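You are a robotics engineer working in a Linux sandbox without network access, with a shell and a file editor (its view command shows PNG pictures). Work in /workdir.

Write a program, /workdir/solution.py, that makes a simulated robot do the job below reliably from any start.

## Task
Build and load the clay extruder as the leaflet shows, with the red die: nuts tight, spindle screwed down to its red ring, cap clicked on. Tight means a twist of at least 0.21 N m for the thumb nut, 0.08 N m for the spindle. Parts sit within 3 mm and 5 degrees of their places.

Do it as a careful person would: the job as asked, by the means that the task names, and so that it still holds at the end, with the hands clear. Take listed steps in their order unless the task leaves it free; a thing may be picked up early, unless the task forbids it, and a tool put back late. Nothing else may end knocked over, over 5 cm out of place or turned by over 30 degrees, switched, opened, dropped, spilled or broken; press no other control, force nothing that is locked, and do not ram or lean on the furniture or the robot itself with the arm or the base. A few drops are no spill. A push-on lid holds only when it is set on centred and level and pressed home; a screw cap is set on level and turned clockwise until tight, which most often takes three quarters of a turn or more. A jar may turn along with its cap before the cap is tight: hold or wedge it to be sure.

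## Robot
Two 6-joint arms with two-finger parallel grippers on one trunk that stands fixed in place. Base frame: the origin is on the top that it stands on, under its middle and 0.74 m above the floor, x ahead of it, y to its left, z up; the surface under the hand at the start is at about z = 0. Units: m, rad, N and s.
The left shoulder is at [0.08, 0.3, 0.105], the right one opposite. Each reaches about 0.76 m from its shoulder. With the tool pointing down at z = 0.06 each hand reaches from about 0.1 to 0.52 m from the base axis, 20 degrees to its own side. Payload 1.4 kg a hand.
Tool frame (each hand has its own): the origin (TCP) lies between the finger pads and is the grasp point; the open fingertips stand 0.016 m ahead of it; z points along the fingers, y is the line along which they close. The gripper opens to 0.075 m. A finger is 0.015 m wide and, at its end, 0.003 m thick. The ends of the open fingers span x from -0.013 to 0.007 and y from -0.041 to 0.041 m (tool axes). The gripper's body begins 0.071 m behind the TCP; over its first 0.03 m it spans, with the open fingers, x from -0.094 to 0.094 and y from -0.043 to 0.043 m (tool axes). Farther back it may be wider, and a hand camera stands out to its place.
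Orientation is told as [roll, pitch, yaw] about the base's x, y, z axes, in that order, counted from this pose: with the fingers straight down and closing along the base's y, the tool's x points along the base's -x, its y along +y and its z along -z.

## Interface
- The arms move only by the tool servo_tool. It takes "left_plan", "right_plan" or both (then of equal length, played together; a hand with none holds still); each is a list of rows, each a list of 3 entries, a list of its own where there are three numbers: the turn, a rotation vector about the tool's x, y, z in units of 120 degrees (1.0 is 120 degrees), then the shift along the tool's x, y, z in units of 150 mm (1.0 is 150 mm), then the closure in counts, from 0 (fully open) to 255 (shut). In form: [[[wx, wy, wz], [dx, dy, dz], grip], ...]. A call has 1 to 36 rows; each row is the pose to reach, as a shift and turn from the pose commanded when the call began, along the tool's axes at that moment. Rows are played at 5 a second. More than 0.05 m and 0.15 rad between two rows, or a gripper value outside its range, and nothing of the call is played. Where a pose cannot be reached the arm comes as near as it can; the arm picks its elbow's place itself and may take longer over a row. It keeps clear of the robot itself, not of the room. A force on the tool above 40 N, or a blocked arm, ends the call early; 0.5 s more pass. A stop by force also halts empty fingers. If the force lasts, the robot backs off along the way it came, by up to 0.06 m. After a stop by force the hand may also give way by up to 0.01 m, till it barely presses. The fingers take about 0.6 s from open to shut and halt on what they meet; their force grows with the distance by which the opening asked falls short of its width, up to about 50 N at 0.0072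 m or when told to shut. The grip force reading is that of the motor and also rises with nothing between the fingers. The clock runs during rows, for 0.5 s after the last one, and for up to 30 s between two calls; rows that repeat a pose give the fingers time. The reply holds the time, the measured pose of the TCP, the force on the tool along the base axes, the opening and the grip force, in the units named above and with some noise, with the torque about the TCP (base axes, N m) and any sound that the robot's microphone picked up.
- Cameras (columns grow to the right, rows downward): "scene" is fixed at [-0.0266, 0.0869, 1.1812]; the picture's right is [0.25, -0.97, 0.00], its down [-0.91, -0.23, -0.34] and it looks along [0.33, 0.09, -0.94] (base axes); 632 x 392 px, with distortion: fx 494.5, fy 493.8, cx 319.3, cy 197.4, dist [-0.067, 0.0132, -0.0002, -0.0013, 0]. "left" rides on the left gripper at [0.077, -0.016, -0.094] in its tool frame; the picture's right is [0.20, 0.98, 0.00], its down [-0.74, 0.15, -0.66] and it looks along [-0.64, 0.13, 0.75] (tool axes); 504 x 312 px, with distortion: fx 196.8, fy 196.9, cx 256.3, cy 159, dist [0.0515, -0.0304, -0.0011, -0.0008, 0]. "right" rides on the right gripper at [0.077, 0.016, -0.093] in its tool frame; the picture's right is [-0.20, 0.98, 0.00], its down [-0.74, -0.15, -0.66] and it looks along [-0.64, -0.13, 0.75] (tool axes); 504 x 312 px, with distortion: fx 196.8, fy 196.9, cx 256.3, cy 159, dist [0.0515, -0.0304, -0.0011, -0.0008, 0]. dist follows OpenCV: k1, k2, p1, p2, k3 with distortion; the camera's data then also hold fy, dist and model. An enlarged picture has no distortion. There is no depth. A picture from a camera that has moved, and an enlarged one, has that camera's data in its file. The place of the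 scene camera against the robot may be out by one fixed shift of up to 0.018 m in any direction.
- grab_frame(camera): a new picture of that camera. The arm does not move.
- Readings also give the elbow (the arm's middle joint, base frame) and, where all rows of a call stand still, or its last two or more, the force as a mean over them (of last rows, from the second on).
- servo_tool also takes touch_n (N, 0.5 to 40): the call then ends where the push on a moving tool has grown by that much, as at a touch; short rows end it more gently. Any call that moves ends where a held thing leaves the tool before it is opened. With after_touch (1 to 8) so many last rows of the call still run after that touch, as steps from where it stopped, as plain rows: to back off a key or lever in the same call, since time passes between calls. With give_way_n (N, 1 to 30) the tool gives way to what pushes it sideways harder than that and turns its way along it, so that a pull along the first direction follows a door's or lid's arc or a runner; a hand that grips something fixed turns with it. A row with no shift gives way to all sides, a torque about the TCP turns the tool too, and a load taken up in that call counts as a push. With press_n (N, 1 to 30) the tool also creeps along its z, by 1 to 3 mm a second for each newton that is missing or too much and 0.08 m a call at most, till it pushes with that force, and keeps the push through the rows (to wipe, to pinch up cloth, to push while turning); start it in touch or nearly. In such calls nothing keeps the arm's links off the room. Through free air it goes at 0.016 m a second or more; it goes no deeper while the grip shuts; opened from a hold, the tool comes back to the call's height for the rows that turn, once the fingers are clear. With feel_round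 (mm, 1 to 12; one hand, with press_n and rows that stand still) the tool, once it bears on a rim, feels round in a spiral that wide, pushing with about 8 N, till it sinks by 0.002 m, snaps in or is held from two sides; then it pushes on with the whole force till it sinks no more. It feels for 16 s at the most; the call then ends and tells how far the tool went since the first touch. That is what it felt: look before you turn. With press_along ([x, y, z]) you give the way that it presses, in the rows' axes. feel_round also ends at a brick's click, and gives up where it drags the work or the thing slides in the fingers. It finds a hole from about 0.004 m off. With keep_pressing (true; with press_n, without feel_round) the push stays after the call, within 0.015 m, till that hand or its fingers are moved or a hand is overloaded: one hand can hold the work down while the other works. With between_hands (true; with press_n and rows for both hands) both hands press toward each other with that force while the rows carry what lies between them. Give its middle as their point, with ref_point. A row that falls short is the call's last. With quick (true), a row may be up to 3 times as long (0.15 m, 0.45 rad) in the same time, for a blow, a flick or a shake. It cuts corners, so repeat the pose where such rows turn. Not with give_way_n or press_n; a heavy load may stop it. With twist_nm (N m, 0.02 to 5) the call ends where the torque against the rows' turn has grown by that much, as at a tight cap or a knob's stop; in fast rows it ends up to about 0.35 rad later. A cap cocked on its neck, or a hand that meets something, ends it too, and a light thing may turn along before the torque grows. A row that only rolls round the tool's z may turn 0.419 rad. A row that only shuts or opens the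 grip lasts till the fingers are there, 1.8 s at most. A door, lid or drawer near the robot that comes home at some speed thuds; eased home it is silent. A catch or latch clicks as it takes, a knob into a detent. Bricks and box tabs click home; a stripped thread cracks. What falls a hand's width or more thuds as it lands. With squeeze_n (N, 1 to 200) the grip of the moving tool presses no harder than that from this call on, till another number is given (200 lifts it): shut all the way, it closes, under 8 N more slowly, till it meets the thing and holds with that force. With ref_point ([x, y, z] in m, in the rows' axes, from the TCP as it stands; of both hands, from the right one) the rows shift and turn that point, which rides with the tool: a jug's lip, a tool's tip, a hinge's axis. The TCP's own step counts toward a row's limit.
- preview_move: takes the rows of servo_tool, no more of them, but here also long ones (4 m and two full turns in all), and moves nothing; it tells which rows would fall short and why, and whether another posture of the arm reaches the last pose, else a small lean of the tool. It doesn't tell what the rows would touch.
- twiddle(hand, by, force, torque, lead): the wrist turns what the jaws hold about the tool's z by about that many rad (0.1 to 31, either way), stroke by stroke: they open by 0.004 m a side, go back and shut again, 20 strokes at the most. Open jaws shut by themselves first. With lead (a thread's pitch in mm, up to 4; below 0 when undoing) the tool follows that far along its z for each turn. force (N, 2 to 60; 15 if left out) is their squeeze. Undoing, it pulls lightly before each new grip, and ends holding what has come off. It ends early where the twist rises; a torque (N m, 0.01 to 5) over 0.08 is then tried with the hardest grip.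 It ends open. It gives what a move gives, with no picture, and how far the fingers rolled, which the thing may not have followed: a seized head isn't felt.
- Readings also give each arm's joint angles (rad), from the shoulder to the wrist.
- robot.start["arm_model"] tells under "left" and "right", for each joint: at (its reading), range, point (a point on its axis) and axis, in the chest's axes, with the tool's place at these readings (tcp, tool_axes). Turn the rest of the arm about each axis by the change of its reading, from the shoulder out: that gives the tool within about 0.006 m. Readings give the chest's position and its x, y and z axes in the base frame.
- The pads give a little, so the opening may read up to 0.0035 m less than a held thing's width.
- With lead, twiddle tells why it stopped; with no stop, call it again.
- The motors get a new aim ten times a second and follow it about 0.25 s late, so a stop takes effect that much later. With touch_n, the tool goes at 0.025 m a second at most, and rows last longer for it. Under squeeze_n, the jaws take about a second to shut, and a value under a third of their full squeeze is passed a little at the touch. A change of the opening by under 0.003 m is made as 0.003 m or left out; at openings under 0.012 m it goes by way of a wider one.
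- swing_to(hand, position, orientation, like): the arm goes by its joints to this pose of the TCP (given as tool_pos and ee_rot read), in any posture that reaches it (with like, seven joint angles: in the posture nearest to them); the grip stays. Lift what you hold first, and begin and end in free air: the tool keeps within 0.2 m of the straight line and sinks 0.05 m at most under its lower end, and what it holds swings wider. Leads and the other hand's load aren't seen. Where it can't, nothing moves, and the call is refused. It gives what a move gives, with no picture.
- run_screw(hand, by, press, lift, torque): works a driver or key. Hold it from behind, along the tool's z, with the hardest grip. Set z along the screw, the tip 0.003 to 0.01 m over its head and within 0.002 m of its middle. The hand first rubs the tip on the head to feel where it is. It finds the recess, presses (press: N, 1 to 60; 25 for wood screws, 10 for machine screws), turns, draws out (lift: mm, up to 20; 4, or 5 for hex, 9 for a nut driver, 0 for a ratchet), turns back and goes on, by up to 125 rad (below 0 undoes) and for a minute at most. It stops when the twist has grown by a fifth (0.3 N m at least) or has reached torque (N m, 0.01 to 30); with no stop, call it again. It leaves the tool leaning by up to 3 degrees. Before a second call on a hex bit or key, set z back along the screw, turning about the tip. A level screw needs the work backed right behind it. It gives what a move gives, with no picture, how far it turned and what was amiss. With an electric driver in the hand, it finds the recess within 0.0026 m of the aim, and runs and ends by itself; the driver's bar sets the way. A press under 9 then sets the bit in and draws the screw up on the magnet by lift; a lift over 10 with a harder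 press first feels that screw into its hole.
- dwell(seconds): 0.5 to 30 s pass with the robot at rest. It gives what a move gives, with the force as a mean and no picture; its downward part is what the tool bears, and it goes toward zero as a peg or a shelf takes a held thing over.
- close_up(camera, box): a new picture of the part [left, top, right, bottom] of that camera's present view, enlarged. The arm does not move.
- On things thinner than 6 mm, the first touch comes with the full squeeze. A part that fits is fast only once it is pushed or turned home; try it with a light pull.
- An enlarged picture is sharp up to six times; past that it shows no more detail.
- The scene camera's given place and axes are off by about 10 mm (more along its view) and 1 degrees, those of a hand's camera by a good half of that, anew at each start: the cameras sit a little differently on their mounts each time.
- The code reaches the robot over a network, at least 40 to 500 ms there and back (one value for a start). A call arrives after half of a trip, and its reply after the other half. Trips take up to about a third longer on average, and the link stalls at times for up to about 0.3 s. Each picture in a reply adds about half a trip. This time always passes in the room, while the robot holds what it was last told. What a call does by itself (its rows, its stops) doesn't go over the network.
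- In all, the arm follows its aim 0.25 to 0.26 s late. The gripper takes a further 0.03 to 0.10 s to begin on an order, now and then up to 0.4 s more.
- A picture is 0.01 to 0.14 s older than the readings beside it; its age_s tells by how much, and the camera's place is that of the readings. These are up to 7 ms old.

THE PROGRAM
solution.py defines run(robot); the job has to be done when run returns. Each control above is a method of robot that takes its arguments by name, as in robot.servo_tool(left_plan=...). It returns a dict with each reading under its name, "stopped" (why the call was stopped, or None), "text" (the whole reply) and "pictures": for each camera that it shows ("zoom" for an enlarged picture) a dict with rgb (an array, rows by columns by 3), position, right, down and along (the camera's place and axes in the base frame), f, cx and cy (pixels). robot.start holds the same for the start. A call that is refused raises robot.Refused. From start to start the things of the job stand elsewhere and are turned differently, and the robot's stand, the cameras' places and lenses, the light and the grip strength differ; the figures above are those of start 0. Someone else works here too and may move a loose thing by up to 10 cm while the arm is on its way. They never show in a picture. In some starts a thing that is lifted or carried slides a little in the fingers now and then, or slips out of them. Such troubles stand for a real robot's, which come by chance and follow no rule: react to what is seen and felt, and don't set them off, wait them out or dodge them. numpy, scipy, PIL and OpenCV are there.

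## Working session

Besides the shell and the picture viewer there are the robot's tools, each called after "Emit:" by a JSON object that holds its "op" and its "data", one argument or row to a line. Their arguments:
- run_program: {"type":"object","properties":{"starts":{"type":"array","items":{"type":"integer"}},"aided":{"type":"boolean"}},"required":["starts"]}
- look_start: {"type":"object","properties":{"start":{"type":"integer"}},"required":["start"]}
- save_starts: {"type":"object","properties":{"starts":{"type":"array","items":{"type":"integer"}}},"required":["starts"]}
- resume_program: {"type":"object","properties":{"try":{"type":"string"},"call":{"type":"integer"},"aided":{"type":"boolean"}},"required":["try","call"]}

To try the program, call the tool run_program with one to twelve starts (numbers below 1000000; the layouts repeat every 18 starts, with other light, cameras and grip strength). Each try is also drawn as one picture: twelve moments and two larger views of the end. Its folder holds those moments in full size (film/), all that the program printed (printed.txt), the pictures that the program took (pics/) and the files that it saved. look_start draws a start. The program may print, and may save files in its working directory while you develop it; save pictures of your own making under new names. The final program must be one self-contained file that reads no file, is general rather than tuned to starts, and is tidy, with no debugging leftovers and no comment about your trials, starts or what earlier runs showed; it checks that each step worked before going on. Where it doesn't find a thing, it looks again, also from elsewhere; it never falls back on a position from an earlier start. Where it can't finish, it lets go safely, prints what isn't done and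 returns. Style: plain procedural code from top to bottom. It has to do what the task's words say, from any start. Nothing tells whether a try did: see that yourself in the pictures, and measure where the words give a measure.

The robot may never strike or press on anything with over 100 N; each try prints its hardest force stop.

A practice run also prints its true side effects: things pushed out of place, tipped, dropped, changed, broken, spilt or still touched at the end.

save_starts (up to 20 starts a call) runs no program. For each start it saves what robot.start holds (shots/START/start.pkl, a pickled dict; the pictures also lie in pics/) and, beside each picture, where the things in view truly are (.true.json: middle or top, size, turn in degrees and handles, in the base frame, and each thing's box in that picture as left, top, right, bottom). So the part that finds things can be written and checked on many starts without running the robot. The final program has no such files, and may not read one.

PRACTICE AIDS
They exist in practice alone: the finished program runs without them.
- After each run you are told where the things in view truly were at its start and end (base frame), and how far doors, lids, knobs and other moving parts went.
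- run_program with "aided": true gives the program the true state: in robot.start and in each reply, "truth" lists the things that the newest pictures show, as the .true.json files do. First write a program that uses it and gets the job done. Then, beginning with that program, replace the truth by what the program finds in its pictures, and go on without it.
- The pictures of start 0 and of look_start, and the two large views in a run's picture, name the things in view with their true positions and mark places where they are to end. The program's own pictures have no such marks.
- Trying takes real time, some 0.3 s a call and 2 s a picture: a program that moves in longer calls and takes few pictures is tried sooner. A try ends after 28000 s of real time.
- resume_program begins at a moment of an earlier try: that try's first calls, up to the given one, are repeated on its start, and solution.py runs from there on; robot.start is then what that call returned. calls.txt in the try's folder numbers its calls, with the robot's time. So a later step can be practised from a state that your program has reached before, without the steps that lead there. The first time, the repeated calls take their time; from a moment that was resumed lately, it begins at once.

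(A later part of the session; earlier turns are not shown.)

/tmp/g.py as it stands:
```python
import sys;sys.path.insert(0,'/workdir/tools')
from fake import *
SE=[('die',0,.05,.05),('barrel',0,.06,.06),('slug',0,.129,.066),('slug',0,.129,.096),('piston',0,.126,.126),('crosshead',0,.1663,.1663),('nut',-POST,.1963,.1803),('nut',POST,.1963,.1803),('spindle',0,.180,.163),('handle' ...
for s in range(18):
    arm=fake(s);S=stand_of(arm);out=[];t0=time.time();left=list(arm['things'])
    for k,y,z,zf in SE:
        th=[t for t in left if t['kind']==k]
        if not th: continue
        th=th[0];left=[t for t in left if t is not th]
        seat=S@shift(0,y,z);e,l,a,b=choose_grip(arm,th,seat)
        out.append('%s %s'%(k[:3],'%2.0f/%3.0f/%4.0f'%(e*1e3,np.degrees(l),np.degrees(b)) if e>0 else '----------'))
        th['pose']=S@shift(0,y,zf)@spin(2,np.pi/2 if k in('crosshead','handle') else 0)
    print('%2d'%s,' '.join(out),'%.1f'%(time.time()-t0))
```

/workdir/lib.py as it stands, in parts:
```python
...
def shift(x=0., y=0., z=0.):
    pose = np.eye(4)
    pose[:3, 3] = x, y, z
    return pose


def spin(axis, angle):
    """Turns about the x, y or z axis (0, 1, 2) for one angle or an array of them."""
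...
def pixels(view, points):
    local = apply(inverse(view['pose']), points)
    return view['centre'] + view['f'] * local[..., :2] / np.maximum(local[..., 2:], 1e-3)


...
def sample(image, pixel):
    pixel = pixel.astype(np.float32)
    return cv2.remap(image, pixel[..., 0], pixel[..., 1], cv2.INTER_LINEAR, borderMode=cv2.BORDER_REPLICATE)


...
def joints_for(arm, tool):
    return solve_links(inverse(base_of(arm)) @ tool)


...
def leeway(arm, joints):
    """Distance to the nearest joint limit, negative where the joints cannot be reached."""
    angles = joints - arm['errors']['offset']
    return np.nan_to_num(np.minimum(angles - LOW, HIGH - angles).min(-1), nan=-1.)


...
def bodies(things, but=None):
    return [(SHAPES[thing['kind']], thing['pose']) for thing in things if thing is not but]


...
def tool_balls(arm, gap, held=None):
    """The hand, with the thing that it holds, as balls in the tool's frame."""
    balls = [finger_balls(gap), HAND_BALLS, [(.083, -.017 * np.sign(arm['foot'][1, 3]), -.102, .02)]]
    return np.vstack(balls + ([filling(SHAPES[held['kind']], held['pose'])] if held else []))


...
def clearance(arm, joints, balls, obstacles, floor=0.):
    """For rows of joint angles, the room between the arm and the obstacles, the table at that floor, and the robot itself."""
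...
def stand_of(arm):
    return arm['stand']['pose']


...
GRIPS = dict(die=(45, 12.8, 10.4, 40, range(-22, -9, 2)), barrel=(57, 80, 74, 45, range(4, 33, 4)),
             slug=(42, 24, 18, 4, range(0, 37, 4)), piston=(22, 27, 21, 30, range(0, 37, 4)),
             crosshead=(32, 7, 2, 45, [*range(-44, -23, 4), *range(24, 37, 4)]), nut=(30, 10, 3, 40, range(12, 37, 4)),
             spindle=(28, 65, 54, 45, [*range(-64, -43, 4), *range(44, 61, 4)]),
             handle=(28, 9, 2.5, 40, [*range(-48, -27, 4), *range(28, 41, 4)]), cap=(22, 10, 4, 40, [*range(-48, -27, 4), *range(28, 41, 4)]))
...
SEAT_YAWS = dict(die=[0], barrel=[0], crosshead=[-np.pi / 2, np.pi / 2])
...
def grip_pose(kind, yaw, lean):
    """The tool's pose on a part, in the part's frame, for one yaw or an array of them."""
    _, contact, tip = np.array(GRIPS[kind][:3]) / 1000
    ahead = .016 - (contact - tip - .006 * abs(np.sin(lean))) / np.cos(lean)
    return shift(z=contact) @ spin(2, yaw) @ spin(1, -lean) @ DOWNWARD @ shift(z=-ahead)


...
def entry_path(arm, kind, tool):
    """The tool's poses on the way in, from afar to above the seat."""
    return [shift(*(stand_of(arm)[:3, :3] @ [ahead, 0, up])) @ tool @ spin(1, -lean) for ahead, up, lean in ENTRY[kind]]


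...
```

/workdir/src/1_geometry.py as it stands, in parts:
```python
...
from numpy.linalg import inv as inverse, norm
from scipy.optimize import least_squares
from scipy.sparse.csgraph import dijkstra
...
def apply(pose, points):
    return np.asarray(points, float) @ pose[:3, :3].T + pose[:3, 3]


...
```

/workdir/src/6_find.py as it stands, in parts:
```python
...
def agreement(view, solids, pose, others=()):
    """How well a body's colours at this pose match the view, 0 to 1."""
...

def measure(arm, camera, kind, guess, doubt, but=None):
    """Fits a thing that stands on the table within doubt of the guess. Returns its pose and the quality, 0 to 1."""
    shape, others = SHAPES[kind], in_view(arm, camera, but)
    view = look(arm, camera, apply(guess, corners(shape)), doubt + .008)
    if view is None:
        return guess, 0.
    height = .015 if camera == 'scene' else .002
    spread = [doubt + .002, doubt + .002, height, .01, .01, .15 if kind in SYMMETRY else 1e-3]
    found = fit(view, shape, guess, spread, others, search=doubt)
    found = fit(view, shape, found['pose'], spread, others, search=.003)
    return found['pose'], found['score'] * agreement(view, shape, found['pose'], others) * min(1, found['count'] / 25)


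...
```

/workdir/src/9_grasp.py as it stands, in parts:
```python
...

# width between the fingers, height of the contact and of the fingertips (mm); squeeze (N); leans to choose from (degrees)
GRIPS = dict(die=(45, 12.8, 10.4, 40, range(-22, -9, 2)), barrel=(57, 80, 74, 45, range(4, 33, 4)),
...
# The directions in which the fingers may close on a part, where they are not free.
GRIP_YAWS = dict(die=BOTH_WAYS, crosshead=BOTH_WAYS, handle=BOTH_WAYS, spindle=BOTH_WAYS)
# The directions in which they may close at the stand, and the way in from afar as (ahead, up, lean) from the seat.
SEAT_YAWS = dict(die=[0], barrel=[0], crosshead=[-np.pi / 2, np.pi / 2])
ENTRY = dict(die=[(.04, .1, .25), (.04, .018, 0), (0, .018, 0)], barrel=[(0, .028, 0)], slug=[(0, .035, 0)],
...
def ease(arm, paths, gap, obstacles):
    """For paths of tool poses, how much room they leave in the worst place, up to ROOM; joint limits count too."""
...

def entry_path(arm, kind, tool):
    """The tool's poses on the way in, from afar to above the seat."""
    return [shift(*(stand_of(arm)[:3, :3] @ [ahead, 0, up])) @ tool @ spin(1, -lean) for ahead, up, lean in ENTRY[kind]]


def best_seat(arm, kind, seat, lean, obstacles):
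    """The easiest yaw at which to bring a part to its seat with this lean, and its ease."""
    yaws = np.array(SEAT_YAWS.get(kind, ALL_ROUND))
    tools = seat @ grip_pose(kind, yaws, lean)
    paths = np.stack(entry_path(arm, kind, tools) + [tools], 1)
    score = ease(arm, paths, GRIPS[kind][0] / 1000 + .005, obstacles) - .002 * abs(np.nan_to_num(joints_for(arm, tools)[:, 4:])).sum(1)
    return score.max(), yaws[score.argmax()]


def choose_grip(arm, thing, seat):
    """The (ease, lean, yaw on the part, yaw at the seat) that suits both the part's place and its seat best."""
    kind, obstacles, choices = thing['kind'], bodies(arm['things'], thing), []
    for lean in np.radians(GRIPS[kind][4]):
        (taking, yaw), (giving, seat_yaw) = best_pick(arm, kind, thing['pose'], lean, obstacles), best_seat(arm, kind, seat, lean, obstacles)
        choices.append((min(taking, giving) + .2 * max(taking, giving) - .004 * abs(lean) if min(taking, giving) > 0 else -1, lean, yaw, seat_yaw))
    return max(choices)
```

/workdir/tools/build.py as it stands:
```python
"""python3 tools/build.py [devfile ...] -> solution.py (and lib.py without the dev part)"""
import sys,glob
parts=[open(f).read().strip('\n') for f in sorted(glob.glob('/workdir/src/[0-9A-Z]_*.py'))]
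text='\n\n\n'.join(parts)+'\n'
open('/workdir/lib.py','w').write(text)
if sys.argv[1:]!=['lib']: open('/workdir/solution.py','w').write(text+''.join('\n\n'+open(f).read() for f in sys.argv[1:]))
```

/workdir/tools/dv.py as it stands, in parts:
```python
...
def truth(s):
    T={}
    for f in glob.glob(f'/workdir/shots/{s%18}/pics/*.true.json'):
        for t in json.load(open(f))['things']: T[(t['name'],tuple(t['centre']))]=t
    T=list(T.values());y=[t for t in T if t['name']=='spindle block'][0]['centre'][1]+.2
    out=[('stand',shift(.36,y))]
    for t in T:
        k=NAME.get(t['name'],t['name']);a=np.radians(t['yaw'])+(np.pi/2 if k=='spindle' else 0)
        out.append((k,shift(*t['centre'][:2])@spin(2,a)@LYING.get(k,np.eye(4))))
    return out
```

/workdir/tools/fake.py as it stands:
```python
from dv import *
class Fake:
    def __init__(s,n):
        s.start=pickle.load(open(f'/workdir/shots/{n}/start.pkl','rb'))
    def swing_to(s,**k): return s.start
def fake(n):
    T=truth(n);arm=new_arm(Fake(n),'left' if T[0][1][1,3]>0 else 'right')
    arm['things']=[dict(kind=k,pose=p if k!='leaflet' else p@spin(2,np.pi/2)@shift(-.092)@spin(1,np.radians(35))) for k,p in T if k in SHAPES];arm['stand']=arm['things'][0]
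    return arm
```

```bash
cd /workdir && sed -i "s/crosshead=\[-np.pi \/ 2, np.pi \/ 2\])/crosshead=BOTH_WAYS)/" src/9_grasp.py && sed -i "s/(np.pi\/2 if k=='spindle' else 0)/(np.pi\/2 if k in('spindle','die') else 0)/" tools/dv.py && sed -i "s/seat=S@shift(0,y,z);/seat=S@shift(0,y,z)@spin(2,np.pi\/2 if k=='crosshead' else 0);/" /tmp/g.py && python3 tools/build.py lib && python3 /tmp/g.py
```

```text
 0 die ---------- bar  2/ 28/   0 slu  3/ 12/   0 slu  4/ 12/   0 pis  4/ 12/   0 cro ---------- nut 12/ 24/ -15 nut 12/ 24/  15 spi ---------- han  4/ 32/   0 cap  5/ 32/   0 0.7
 1 die ---------- bar  1/ 28/   0 slu  4/ 12/  15 slu  3/ 28/  15 pis  4/ 12/  15 cro ---------- nut 11/ 24/  15 nut 12/ 24/  30 spi  4/-60/-105 han ---------- cap  4/ 32/  15 0.7
 2 die ---------- bar  2/ 28/   0 slu  4/ 12/   0 slu  4/ 12/   0 pis  4/ 12/   0 cro ---------- nut 12/ 24/ -15 nut 12/ 24/  15 spi ---------- han  4/ 32/   0 cap  5/ 32/   0 0.8
 3 die ---------- bar  3/ 28/   0 slu  4/ 12/   0 slu  4/ 12/   0 pis  4/ 12/   0 cro ---------- nut 12/ 24/ -15 nut 12/ 24/  15 spi  2/-48/-135 han ---------- cap  5/ 32/   0 0.8
 4 bar  2/ 28/   0 slu  4/ 12/   0 slu  4/ 12/   0 pis  4/ 16/   0 cro ---------- nut 12/ 24/ -15 nut 12/ 24/  15 spi  0/ 60/   0 han  4/ 32/   0 cap  5/ 32/   0 0.6
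 5 die ---------- bar  2/ 28/   0 slu  4/ 12/  15 slu  4/ 12/  15 pis  3/ 20/  15 cro ---------- nut 11/ 24/  15 nut 12/ 24/  30 spi  8/ 56/  15 han ---------- cap  4/ 32/  15 0.7
 6 die ---------- bar  2/ 28/   0 slu  4/ 12/   0 slu  4/ 16/   0 pis  4/ 12/   0 cro ---------- nut 12/ 24/ -15 nut 12/ 24/  15 spi ---------- han ---------- cap  5/ 32/   0 0.7
 7 die ---------- bar  2/ 28/   0 slu  4/ 12/   0 slu  4/ 12/   0 pis  4/ 12/   0 cro ---------- nut 11/ 24/ -15 nut 12/ 24/  15 spi  8/ 44/   0 han ---------- cap  5/ 32/   0 0.9
 8 die ---------- bar  2/ 28/   0 slu  4/ 12/ -15 slu  1/ 12/ -15 pis  4/ 12/ -15 cro ---------- nut 11/ 24/ -15 nut 12/ 24/   0 spi ---------- han ---------- cap  4/ 32/ -15 0.9
 9 die ---------- bar  2/ 28/   0 slu  4/ 12/  15 slu  4/ 12/  15 pis  3/ 32/  15 cro ---------- nut 12/ 24/  15 nut 12/ 24/  30 spi  5/-52/ 150 han ---------- cap  4/ 32/  15 0.8
10 die ---------- bar  1/ 28/   0 slu  4/ 12/  15 slu  4/ 12/  15 pis  4/ 16/  15 cro ---------- nut 12/ 24/  15 nut 12/ 24/  30 spi ---------- han ---------- cap  5/ 32/  15 0.8
11 die ---------- bar  3/ 28/   0 slu  2/ 32/   0 slu  4/ 12/   0 pis  4/ 12/   0 cro ---------- nut 12/ 24/ -15 nut 12/ 24/  15 spi ---------- han  4/ 32/   0 cap  4/ 32/   0 1.0
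12 die ---------- bar  1/ 28/   0 slu  4/ 12/  15 slu  4/ 12/  15 pis  3/ 28/  15 cro ---------- nut 12/ 24/  15 nut 12/ 24/  30 spi  8/ 56/  15 han  4/ 32/  15 cap  5/ 32/  15 0.8
13 die ---------- bar  3/ 28/   0 slu  4/ 12/   0 slu  4/ 20/   0 pis  4/ 12/   0 cro ---------- nut 12/ 24/ -15 nut 12/ 24/  15 spi  8/ 52/   0 han  4/ 32/   0 cap  5/ 32/   0 0.8
14 die ---------- bar  3/ 28/   0 slu  4/ 12/   0 slu  4/ 12/   0 pis  4/ 12/   0 cro ---------- nut 12/ 24/ -15 nut 12/ 24/  15 spi ---------- han  4/ 32/   0 cap  5/ 32/   0 0.8
15 die ---------- bar  1/ 28/   0 slu  4/ 12/  15 slu  4/ 12/  15 pis  4/ 12/  15 cro ---------- nut 12/ 24/  15 nut 12/ 24/  30 spi  8/ 44/  15 han  4/ 32/  15 cap  5/ 32/  15 0.8
16 die ---------- bar  2/ 28/   0 slu  4/ 12/   0 slu  4/ 12/   0 pis  4/ 12/   0 cro ---------- nut 12/ 24/ -15 nut 12/ 24/  15 spi  6/ 60/   0 han  4/ 32/   0 cap  5/ 32/   0 0.8
17 die ---------- bar  2/ 28/   0 slu  4/ 12/   0 slu  4/ 12/   0 pis  4/ 12/   0 cro ---------- nut 12/ 24/ -15 nut 11/ 24/  15 spi  7/ 56/   0 han  4/ 32/   0 cap  5/ 32/   0 0.9
```

```bash
cd /workdir && python3 - <<'E'
import sys;sys.path.insert(0,'/workdir/tools')
from fake import *
for s in(7,1):
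  arm=fake(s);S=stand_of(arm)
  for k,z,a,L in(('die',.05,0,(0,-6,-10,-14,-18)),('crosshead',.1663,np.pi/2,(-52,-44,-36,-28,28,36,44))):
    for l in L:
      for yaw in SEAT_YAWS[k]:
        T=S@shift(z=z)@spin(2,a)@grip_pose(k,yaw,np.radians(l));P=np.array(entry_path(arm,k,T)+[T]);q=joints_for(arm,P)
        print(s,k,l,round(yaw),leeway(arm,q),clearance(arm,q,tool_balls(arm,GRIPS[k][0]/1000+.005),bodies(arm['things'][:1]),-.008)*1e3,q[0])
E
```

```text
7 die 0 0 [0.21 0.23 0.29 0.36] [31.19 28.22 -0.04 -0.04] [ 0.    0.24  1.35  1.32 -0.   -0.  ]
7 die -6 0 [0.07 0.09 0.17 0.24] [35.66 26.28  3.3   3.3 ] [ 0.    0.35  1.19  1.47 -0.   -0.  ]
7 die -10 0 [-0.03 -0.    0.09  0.16] [-1000.   -1000.       6.24     6.24] [ 0.    0.44  1.08  1.57 -0.   -0.  ]
7 die -14 0 [-0.13 -0.1   0.01  0.08] [-1000.   -1000.   -1000.       9.52] [ 0.    0.52  0.96  1.67  0.   -0.  ]
7 die -18 0 [-0.25 -0.21 -0.07 -0.  ] [-1000. -1000. -1000. -1000.] [ 0.    0.62  0.82  1.78  0.   -0.  ]
7 crosshead -52 0 [-0.4  -0.24] [-1000. -1000.] [ 0.51  0.45  1.32  1.94 -0.75  0.84]
7 crosshead -52 3 [-0.4  -0.24] [-1000. -1000.] [-0.51  0.45  1.32  1.94  0.75 -0.84]
7 crosshead -44 0 [-0.34 -0.18] [-1000. -1000.] [ 0.48  0.4   1.29  1.88 -0.66  0.95]
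7 crosshead -44 3 [-0.34 -0.18] [-1000. -1000.] [-0.48  0.4   1.29  1.88  0.66 -0.95]
7 crosshead -36 0 [-0.3  -0.13] [-1000. -1000.] [ 0.44  0.35  1.27  1.84 -0.56  1.05]
7 crosshead -36 3 [-0.3  -0.13] [-1000. -1000.] [-0.44  0.35  1.27  1.84  0.56 -1.05]
7 crosshead -28 0 [-0.27 -0.1 ] [-1000. -1000.] [ 0.39  0.31  1.24  1.8  -0.44  1.14]
7 crosshead -28 3 [-0.27 -0.1 ] [-1000. -1000.] [-0.39  0.31  1.24  1.8   0.44 -1.14]
7 crosshead 28 0 [-0.31 -0.13] [-1000. -1000.] [-0.15  0.25  1.14  1.85  0.48  1.74]
7 crosshead 28 3 [-0.31 -0.13] [-1000. -1000.] [ 0.15  0.25  1.14  1.85 -0.48 -1.74]
7 crosshead 36 0 [-0.37 -0.19] [-1000. -1000.] [-0.23  0.28  1.13  1.91  0.61  1.85]
7 crosshead 36 3 [-0.37 -0.19] [-1000. -1000.] [ 0.23  0.28  1.13  1.91 -0.61 -1.85]
7 crosshead 44 0 [-0.44 -0.26] [-1000. -1000.] [-0.3   0.32  1.13  1.98  0.72  1.98]
7 crosshead 44 3 [-0.44 -0.26] [-1000. -1000.] [ 0.3   0.32  1.13  1.98 -0.72 -1.98]
1 die 0 0 [0.19 0.21 0.27 0.34] [31.19 28.22 -0.04 -0.04] [ 0.28  0.3   1.27  1.35 -0.06 -0.27]
1 die -6 0 [0.04 0.06 0.15 0.22] [35.66 26.28  3.3   3.3 ] [ 0.27  0.42  1.1   1.5  -0.03 -0.27]
1 die -10 0 [-0.06 -0.04  0.07  0.14] [-1000.   -1000.       6.24     6.24] [ 0.26  0.5   0.98  1.6  -0.02 -0.26]
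1 die -14 0 [-0.18 -0.14 -0.01  0.06] [-1000.   -1000.   -1000.       9.52] [ 0.25  0.6   0.84  1.71  0.   -0.25]
1 die -18 0 [-0.31 -0.26 -0.09 -0.03] [-1000. -1000. -1000. -1000.] [ 0.24  0.71  0.67  1.84  0.02 -0.24]
1 crosshead -52 0 [-0.73 -0.54] [-1000. -1000.] [ 0.73  0.79  0.8   2.26 -0.62  0.61]
1 crosshead -52 3 [-0.08  0.07] [-1000.      12.48] [-0.23  0.23  1.59  1.62  0.87 -1.21]
1 crosshead -44 0 [-0.65 -0.46] [-1000. -1000.] [ 0.7   0.73  0.79  2.19 -0.55  0.71]
1 crosshead -44 3 [-0.07  0.09] [-1000.     14.5] [-0.19  0.2   1.54  1.6   0.75 -1.31]
1 crosshead -36 0 [-0.57 -0.37] [-1000. -1000.] [ 0.67  0.66  0.81  2.11 -0.47  0.8 ]
1 crosshead -36 3 [-0.07  0.09] [-1000.      14.78] [-0.14  0.17  1.48  1.6   0.62 -1.4 ]
1 crosshead -28 0 [-0.5 -0.3] [-1000. -1000.] [ 0.63  0.59  0.83  2.04 -0.38  0.88]
1 crosshead -28 3 [-0.08  0.08] [-1000.      14.82] [-0.08  0.16  1.41  1.62  0.49 -1.48]
1 crosshead 28 0 [-0.13  0.05] [-1000.      37.21] [0.18 0.2  1.2  1.66 0.48 1.37]
1 crosshead 28 3 [-0.53 -0.32] [-1000. -1000.] [ 0.45  0.44  0.88  2.06 -0.43 -2.07]
1 crosshead 36 0 [-0.12  0.06] [-1000.      32.55] [0.1  0.18 1.26 1.65 0.63 1.45]
1 crosshead 36 3 [-0.64 -0.42] [-1000. -1000.] [ 0.51  0.52  0.79  2.18 -0.53 -2.17]
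1 crosshead 44 0 [-0.12  0.05] [-1000.      27.02] [0.02 0.17 1.31 1.66 0.77 1.54]
1 crosshead 44 3 [-0.77 -0.54] [-1000. -1000.] [ 0.57  0.61  0.71  2.3  -0.62 -2.29]
```

```bash
cd /workdir
python3 - <<'E'
s=open('src/9_grasp.py').read()
a=s.index("# width between");b=s.index("ROOM = ")
s=s[:a]+'''# width between the fingers, height of the contact and of the fingertips (mm); squeeze (N); leans that suit the seat (degrees)
GRIPS = dict(die=(45, 12.8, 10.4, 45, range(-8, 33, 4)), barrel=(57, 80, 75, 45, range(4, 33, 4)),
             slug=(42, 24, 18, 4, range(0, 37, 4)), piston=(22, 27, 21, 30, range(0, 37, 4)),
             crosshead=(32, 7, 1.5, 45, range(-28, 29, 4)), nut=(30, 10, 3, 40, range(20, 37, 4)),
             spindle=(28, 65, 54, 45, [*range(-64, -43, 4), *range(44, 61, 4)]),
             handle=(28, 9, 2.5, 40, range(24, 41, 4)), cap=(22, 10, 4, 40, range(24, 41, 4)))
ALL_ROUND, BOTH_WAYS = np.radians(np.arange(-180, 180, 15)), np.array([0, np.pi])
# The directions in which the fingers may close on a part, on the table and at its seat, where they are not free.
TABLE_YAWS = dict(die=BOTH_WAYS, crosshead=BOTH_WAYS, handle=BOTH_WAYS, spindle=BOTH_WAYS)
SEAT_YAWS = dict(die=BOTH_WAYS, barrel=BOTH_WAYS, crosshead=BOTH_WAYS)
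# How far above its seat a part is still free, and how far above it the straight way down begins.
FREE = dict(die=(.007, .11), barrel=(.009, .03), slug=(.019, .034), piston=(.022, .034), crosshead=(.009, .012),
            nut=(.004, .014), spindle=(.005, .015), handle=(.032, .04), cap=(.014, .022))
'''+s[b:]
s=s.replace("GRIP_YAWS","TABLE_YAWS")
a=s.index("def entry_path");b=s.index("def choose_grip")
s=s[:a]+'''def best_seat(arm, kind, seat, lean, obstacles):
    """The easiest yaw at which to bring a part to its seat with this lean, and its ease."""
    yaws = SEAT_YAWS.get(kind, ALL_ROUND)
    tools = seat @ grip_pose(kind, yaws, lean)
    paths = np.stack([shift(z=FREE[kind][1]) @ tools, shift(z=.008) @ tools], 1)
    score = ease(arm, paths, GRIPS[kind][0] / 1000 - .006, obstacles) - .002 * abs(np.nan_to_num(joints_for(arm, tools)[:, 4:])).sum(1)
    return score.max(), yaws[score.argmax()]


'''+s[b:]
open('src/9_grasp.py','w').write(s)
s=open('src/6_find.py').read()
s=s.replace("""    return found['pose'], found['score'] * agreement(view, shape, found['pose'], others) * min(1, found['count'] / 25)
""","""    pose = slot_along_y(view, found['pose']) if kind == 'die' else found['pose']
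    return pose, found['score'] * agreement(view, shape, pose, others) * min(1, found['count'] / 25)
""")
s=s.replace('''def measure(arm''','''def slot_along_y(view, pose):
    """The die's pose, turned so that its y axis runs along the slot: the darkest line across the boss."""
    poses = pose @ spin(2, np.radians(np.arange(-90, 90, 1.)))
    line = [(x, y, .016) for x in (-.0015, 0, .0015) for y in np.linspace(-.012, .012, 25)]
    lightness = sample(view['smooth'], np.array([pixels(view, apply(turned, line)) for turned in poses])).mean((1, 2))
    return poses[gaussian_filter1d(lightness, 4, mode='wrap').argmin()]


def measure(arm''')
open('src/6_find.py','w').write(s)
s=open('src/1_geometry.py').read()
s=s.replace("from scipy.optimize","from scipy.ndimage import gaussian_filter1d\nfrom scipy.optimize")
open('src/1_geometry.py','w').write(s)
s=open('/tmp/g.py').read()
s=s.replace("('crosshead',0,.1663,.1663)","('crosshead',0,.190,.1663)").replace("seat=S@shift(0,y,z)@","seat=S@shift(0,y,z)@spin(1,-.22 if k=='crosshead' else 0)@")
open('/tmp/g.py','w').write(s)
E
python3 tools/build.py lib && python3 /tmp/g.py
```

```text
 0 die  6/ 12/   0 bar 10/ 32/   0 slu  9/ 16/   0 slu 12/ 16/   0 pis 12/ 16/   0 cro  3/  0/   0 nut 12/ 24/ -15 nut 12/ 24/  15 spi ---------- han  5/ 32/   0 cap  5/ 32/   0 0.8
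 1 die  6/ 12/   0 bar  9/ 28/   0 slu 12/ 16/  15 slu 11/ 28/  15 pis 12/ 16/  15 cro  9/ 20/   0 nut 11/ 24/  15 nut 12/ 24/  30 spi  4/-60/-105 han ---------- cap  5/ 32/  15 0.9
 2 die  6/ 12/   0 bar 10/ 32/   0 slu 12/ 16/   0 slu 12/ 16/   0 pis 12/ 16/   0 cro  3/  0/   0 nut 12/ 24/ -15 nut 12/ 24/  15 spi ---------- han  5/ 32/   0 cap  5/ 32/   0 0.9
 3 die  6/ 12/   0 bar 10/ 32/   0 slu 12/ 16/   0 slu 12/ 16/   0 pis 12/ 16/   0 cro  3/  0/   0 nut 12/ 24/ -15 nut 12/ 24/  15 spi  2/-48/-135 han ---------- cap  5/ 32/   0 0.9
 4 bar 10/ 32/   0 slu 12/ 16/   0 slu 12/ 16/   0 pis 12/ 16/   0 cro  2/  0/   0 nut 12/ 24/ -15 nut 12/ 24/  15 spi  0/ 60/   0 han  5/ 32/   0 cap  5/ 32/   0 0.7
 5 die  5/ 12/   0 bar  9/ 28/   0 slu 12/ 16/  15 slu 12/ 16/  15 pis 11/ 20/  15 cro  9/ 20/   0 nut 11/ 24/  15 nut 12/ 24/  30 spi  8/ 56/  15 han ---------- cap  4/ 32/  15 0.8
 6 die ---------- bar 10/ 28/   0 slu 12/ 16/   0 slu 12/ 16/   0 pis 12/ 16/   0 cro  3/  0/   0 nut 12/ 24/ -15 nut 12/ 24/  15 spi ---------- han ---------- cap  5/ 32/   0 0.7
 7 die  6/ 12/   0 bar 10/ 28/   0 slu 12/ 16/   0 slu 12/ 16/   0 pis 12/ 16/   0 cro  3/  0/   0 nut 11/ 24/ -15 nut 12/ 24/  15 spi  8/ 44/   0 han ---------- cap  5/ 32/   0 0.9
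 8 die  6/ 12/   0 bar 10/ 28/   0 slu 12/ 16/ -15 slu  2/ 12/ -15 pis 12/ 16/ -15 cro  4/-12/   0 nut 11/ 24/ -15 nut 12/ 24/   0 spi ---------- han ---------- cap  5/ 32/ -15 0.9
 9 die  5/ 12/   0 bar  9/ 28/   0 slu 12/ 16/  15 slu 12/ 16/  15 pis 11/ 32/  15 cro  9/ 20/   0 nut 12/ 24/  15 nut 12/ 24/  30 spi  5/-52/ 150 han ---------- cap  5/ 32/  15 0.8
10 die  4/ 20/   0 bar  9/ 28/   0 slu 12/ 16/  15 slu 12/ 16/  15 pis 12/ 16/  15 cro  9/ 20/   0 nut 12/ 24/  15 nut 12/ 24/  30 spi ---------- han ---------- cap  5/ 32/  15 0.8
11 die  6/ 12/   0 bar 10/ 32/   0 slu 10/ 32/   0 slu 12/ 16/   0 pis 12/ 16/   0 cro ---------- nut 12/ 24/ -15 nut 12/ 24/  15 spi ---------- han  5/ 32/   0 cap  4/ 32/   0 1.0
12 die  0/ 32/   0 bar  9/ 28/   0 slu 12/ 16/  15 slu 12/ 16/  15 pis 11/ 28/  15 cro  9/ 20/   0 nut 12/ 24/  15 nut 12/ 24/  30 spi  8/ 56/  15 han  4/ 32/  15 cap  5/ 32/  15 0.8
13 die  6/ 12/   0 bar 10/ 32/   0 slu 12/ 16/   0 slu 12/ 20/   0 pis 12/ 16/   0 cro  3/  0/   0 nut 12/ 24/ -15 nut 12/ 24/  15 spi  8/ 52/   0 han  5/ 32/   0 cap  5/ 32/   0 0.8
14 die  6/ 12/   0 bar 10/ 32/   0 slu 12/ 16/   0 slu 12/ 16/   0 pis 12/ 16/   0 cro  2/  0/   0 nut 12/ 24/ -15 nut 12/ 24/  15 spi ---------- han  5/ 32/   0 cap  5/ 32/   0 0.8
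15 die  2/ 32/   0 bar  9/ 28/   0 slu 12/ 16/  15 slu 12/ 16/  15 pis 12/ 16/  15 cro  9/ 20/   0 nut 12/ 24/  15 nut 12/ 24/  30 spi  8/ 44/  15 han  4/ 32/  15 cap  5/ 32/  15 0.8
16 die  6/ 12/   0 bar 10/ 32/   0 slu 12/ 16/   0 slu 12/ 16/   0 pis 12/ 16/   0 cro  3/  0/   0 nut 12/ 24/ -15 nut 12/ 24/  15 spi  6/ 60/   0 han  5/ 32/   0 cap  5/ 32/   0 0.8
17 die ---------- bar 10/ 32/   0 slu 12/ 16/   0 slu 12/ 16/   0 pis 12/ 16/   0 cro  3/  0/   0 nut 12/ 24/ -15 nut 11/ 24/  15 spi  7/ 56/   0 han  5/ 32/   0 cap  5/ 32/   0 0.9
```

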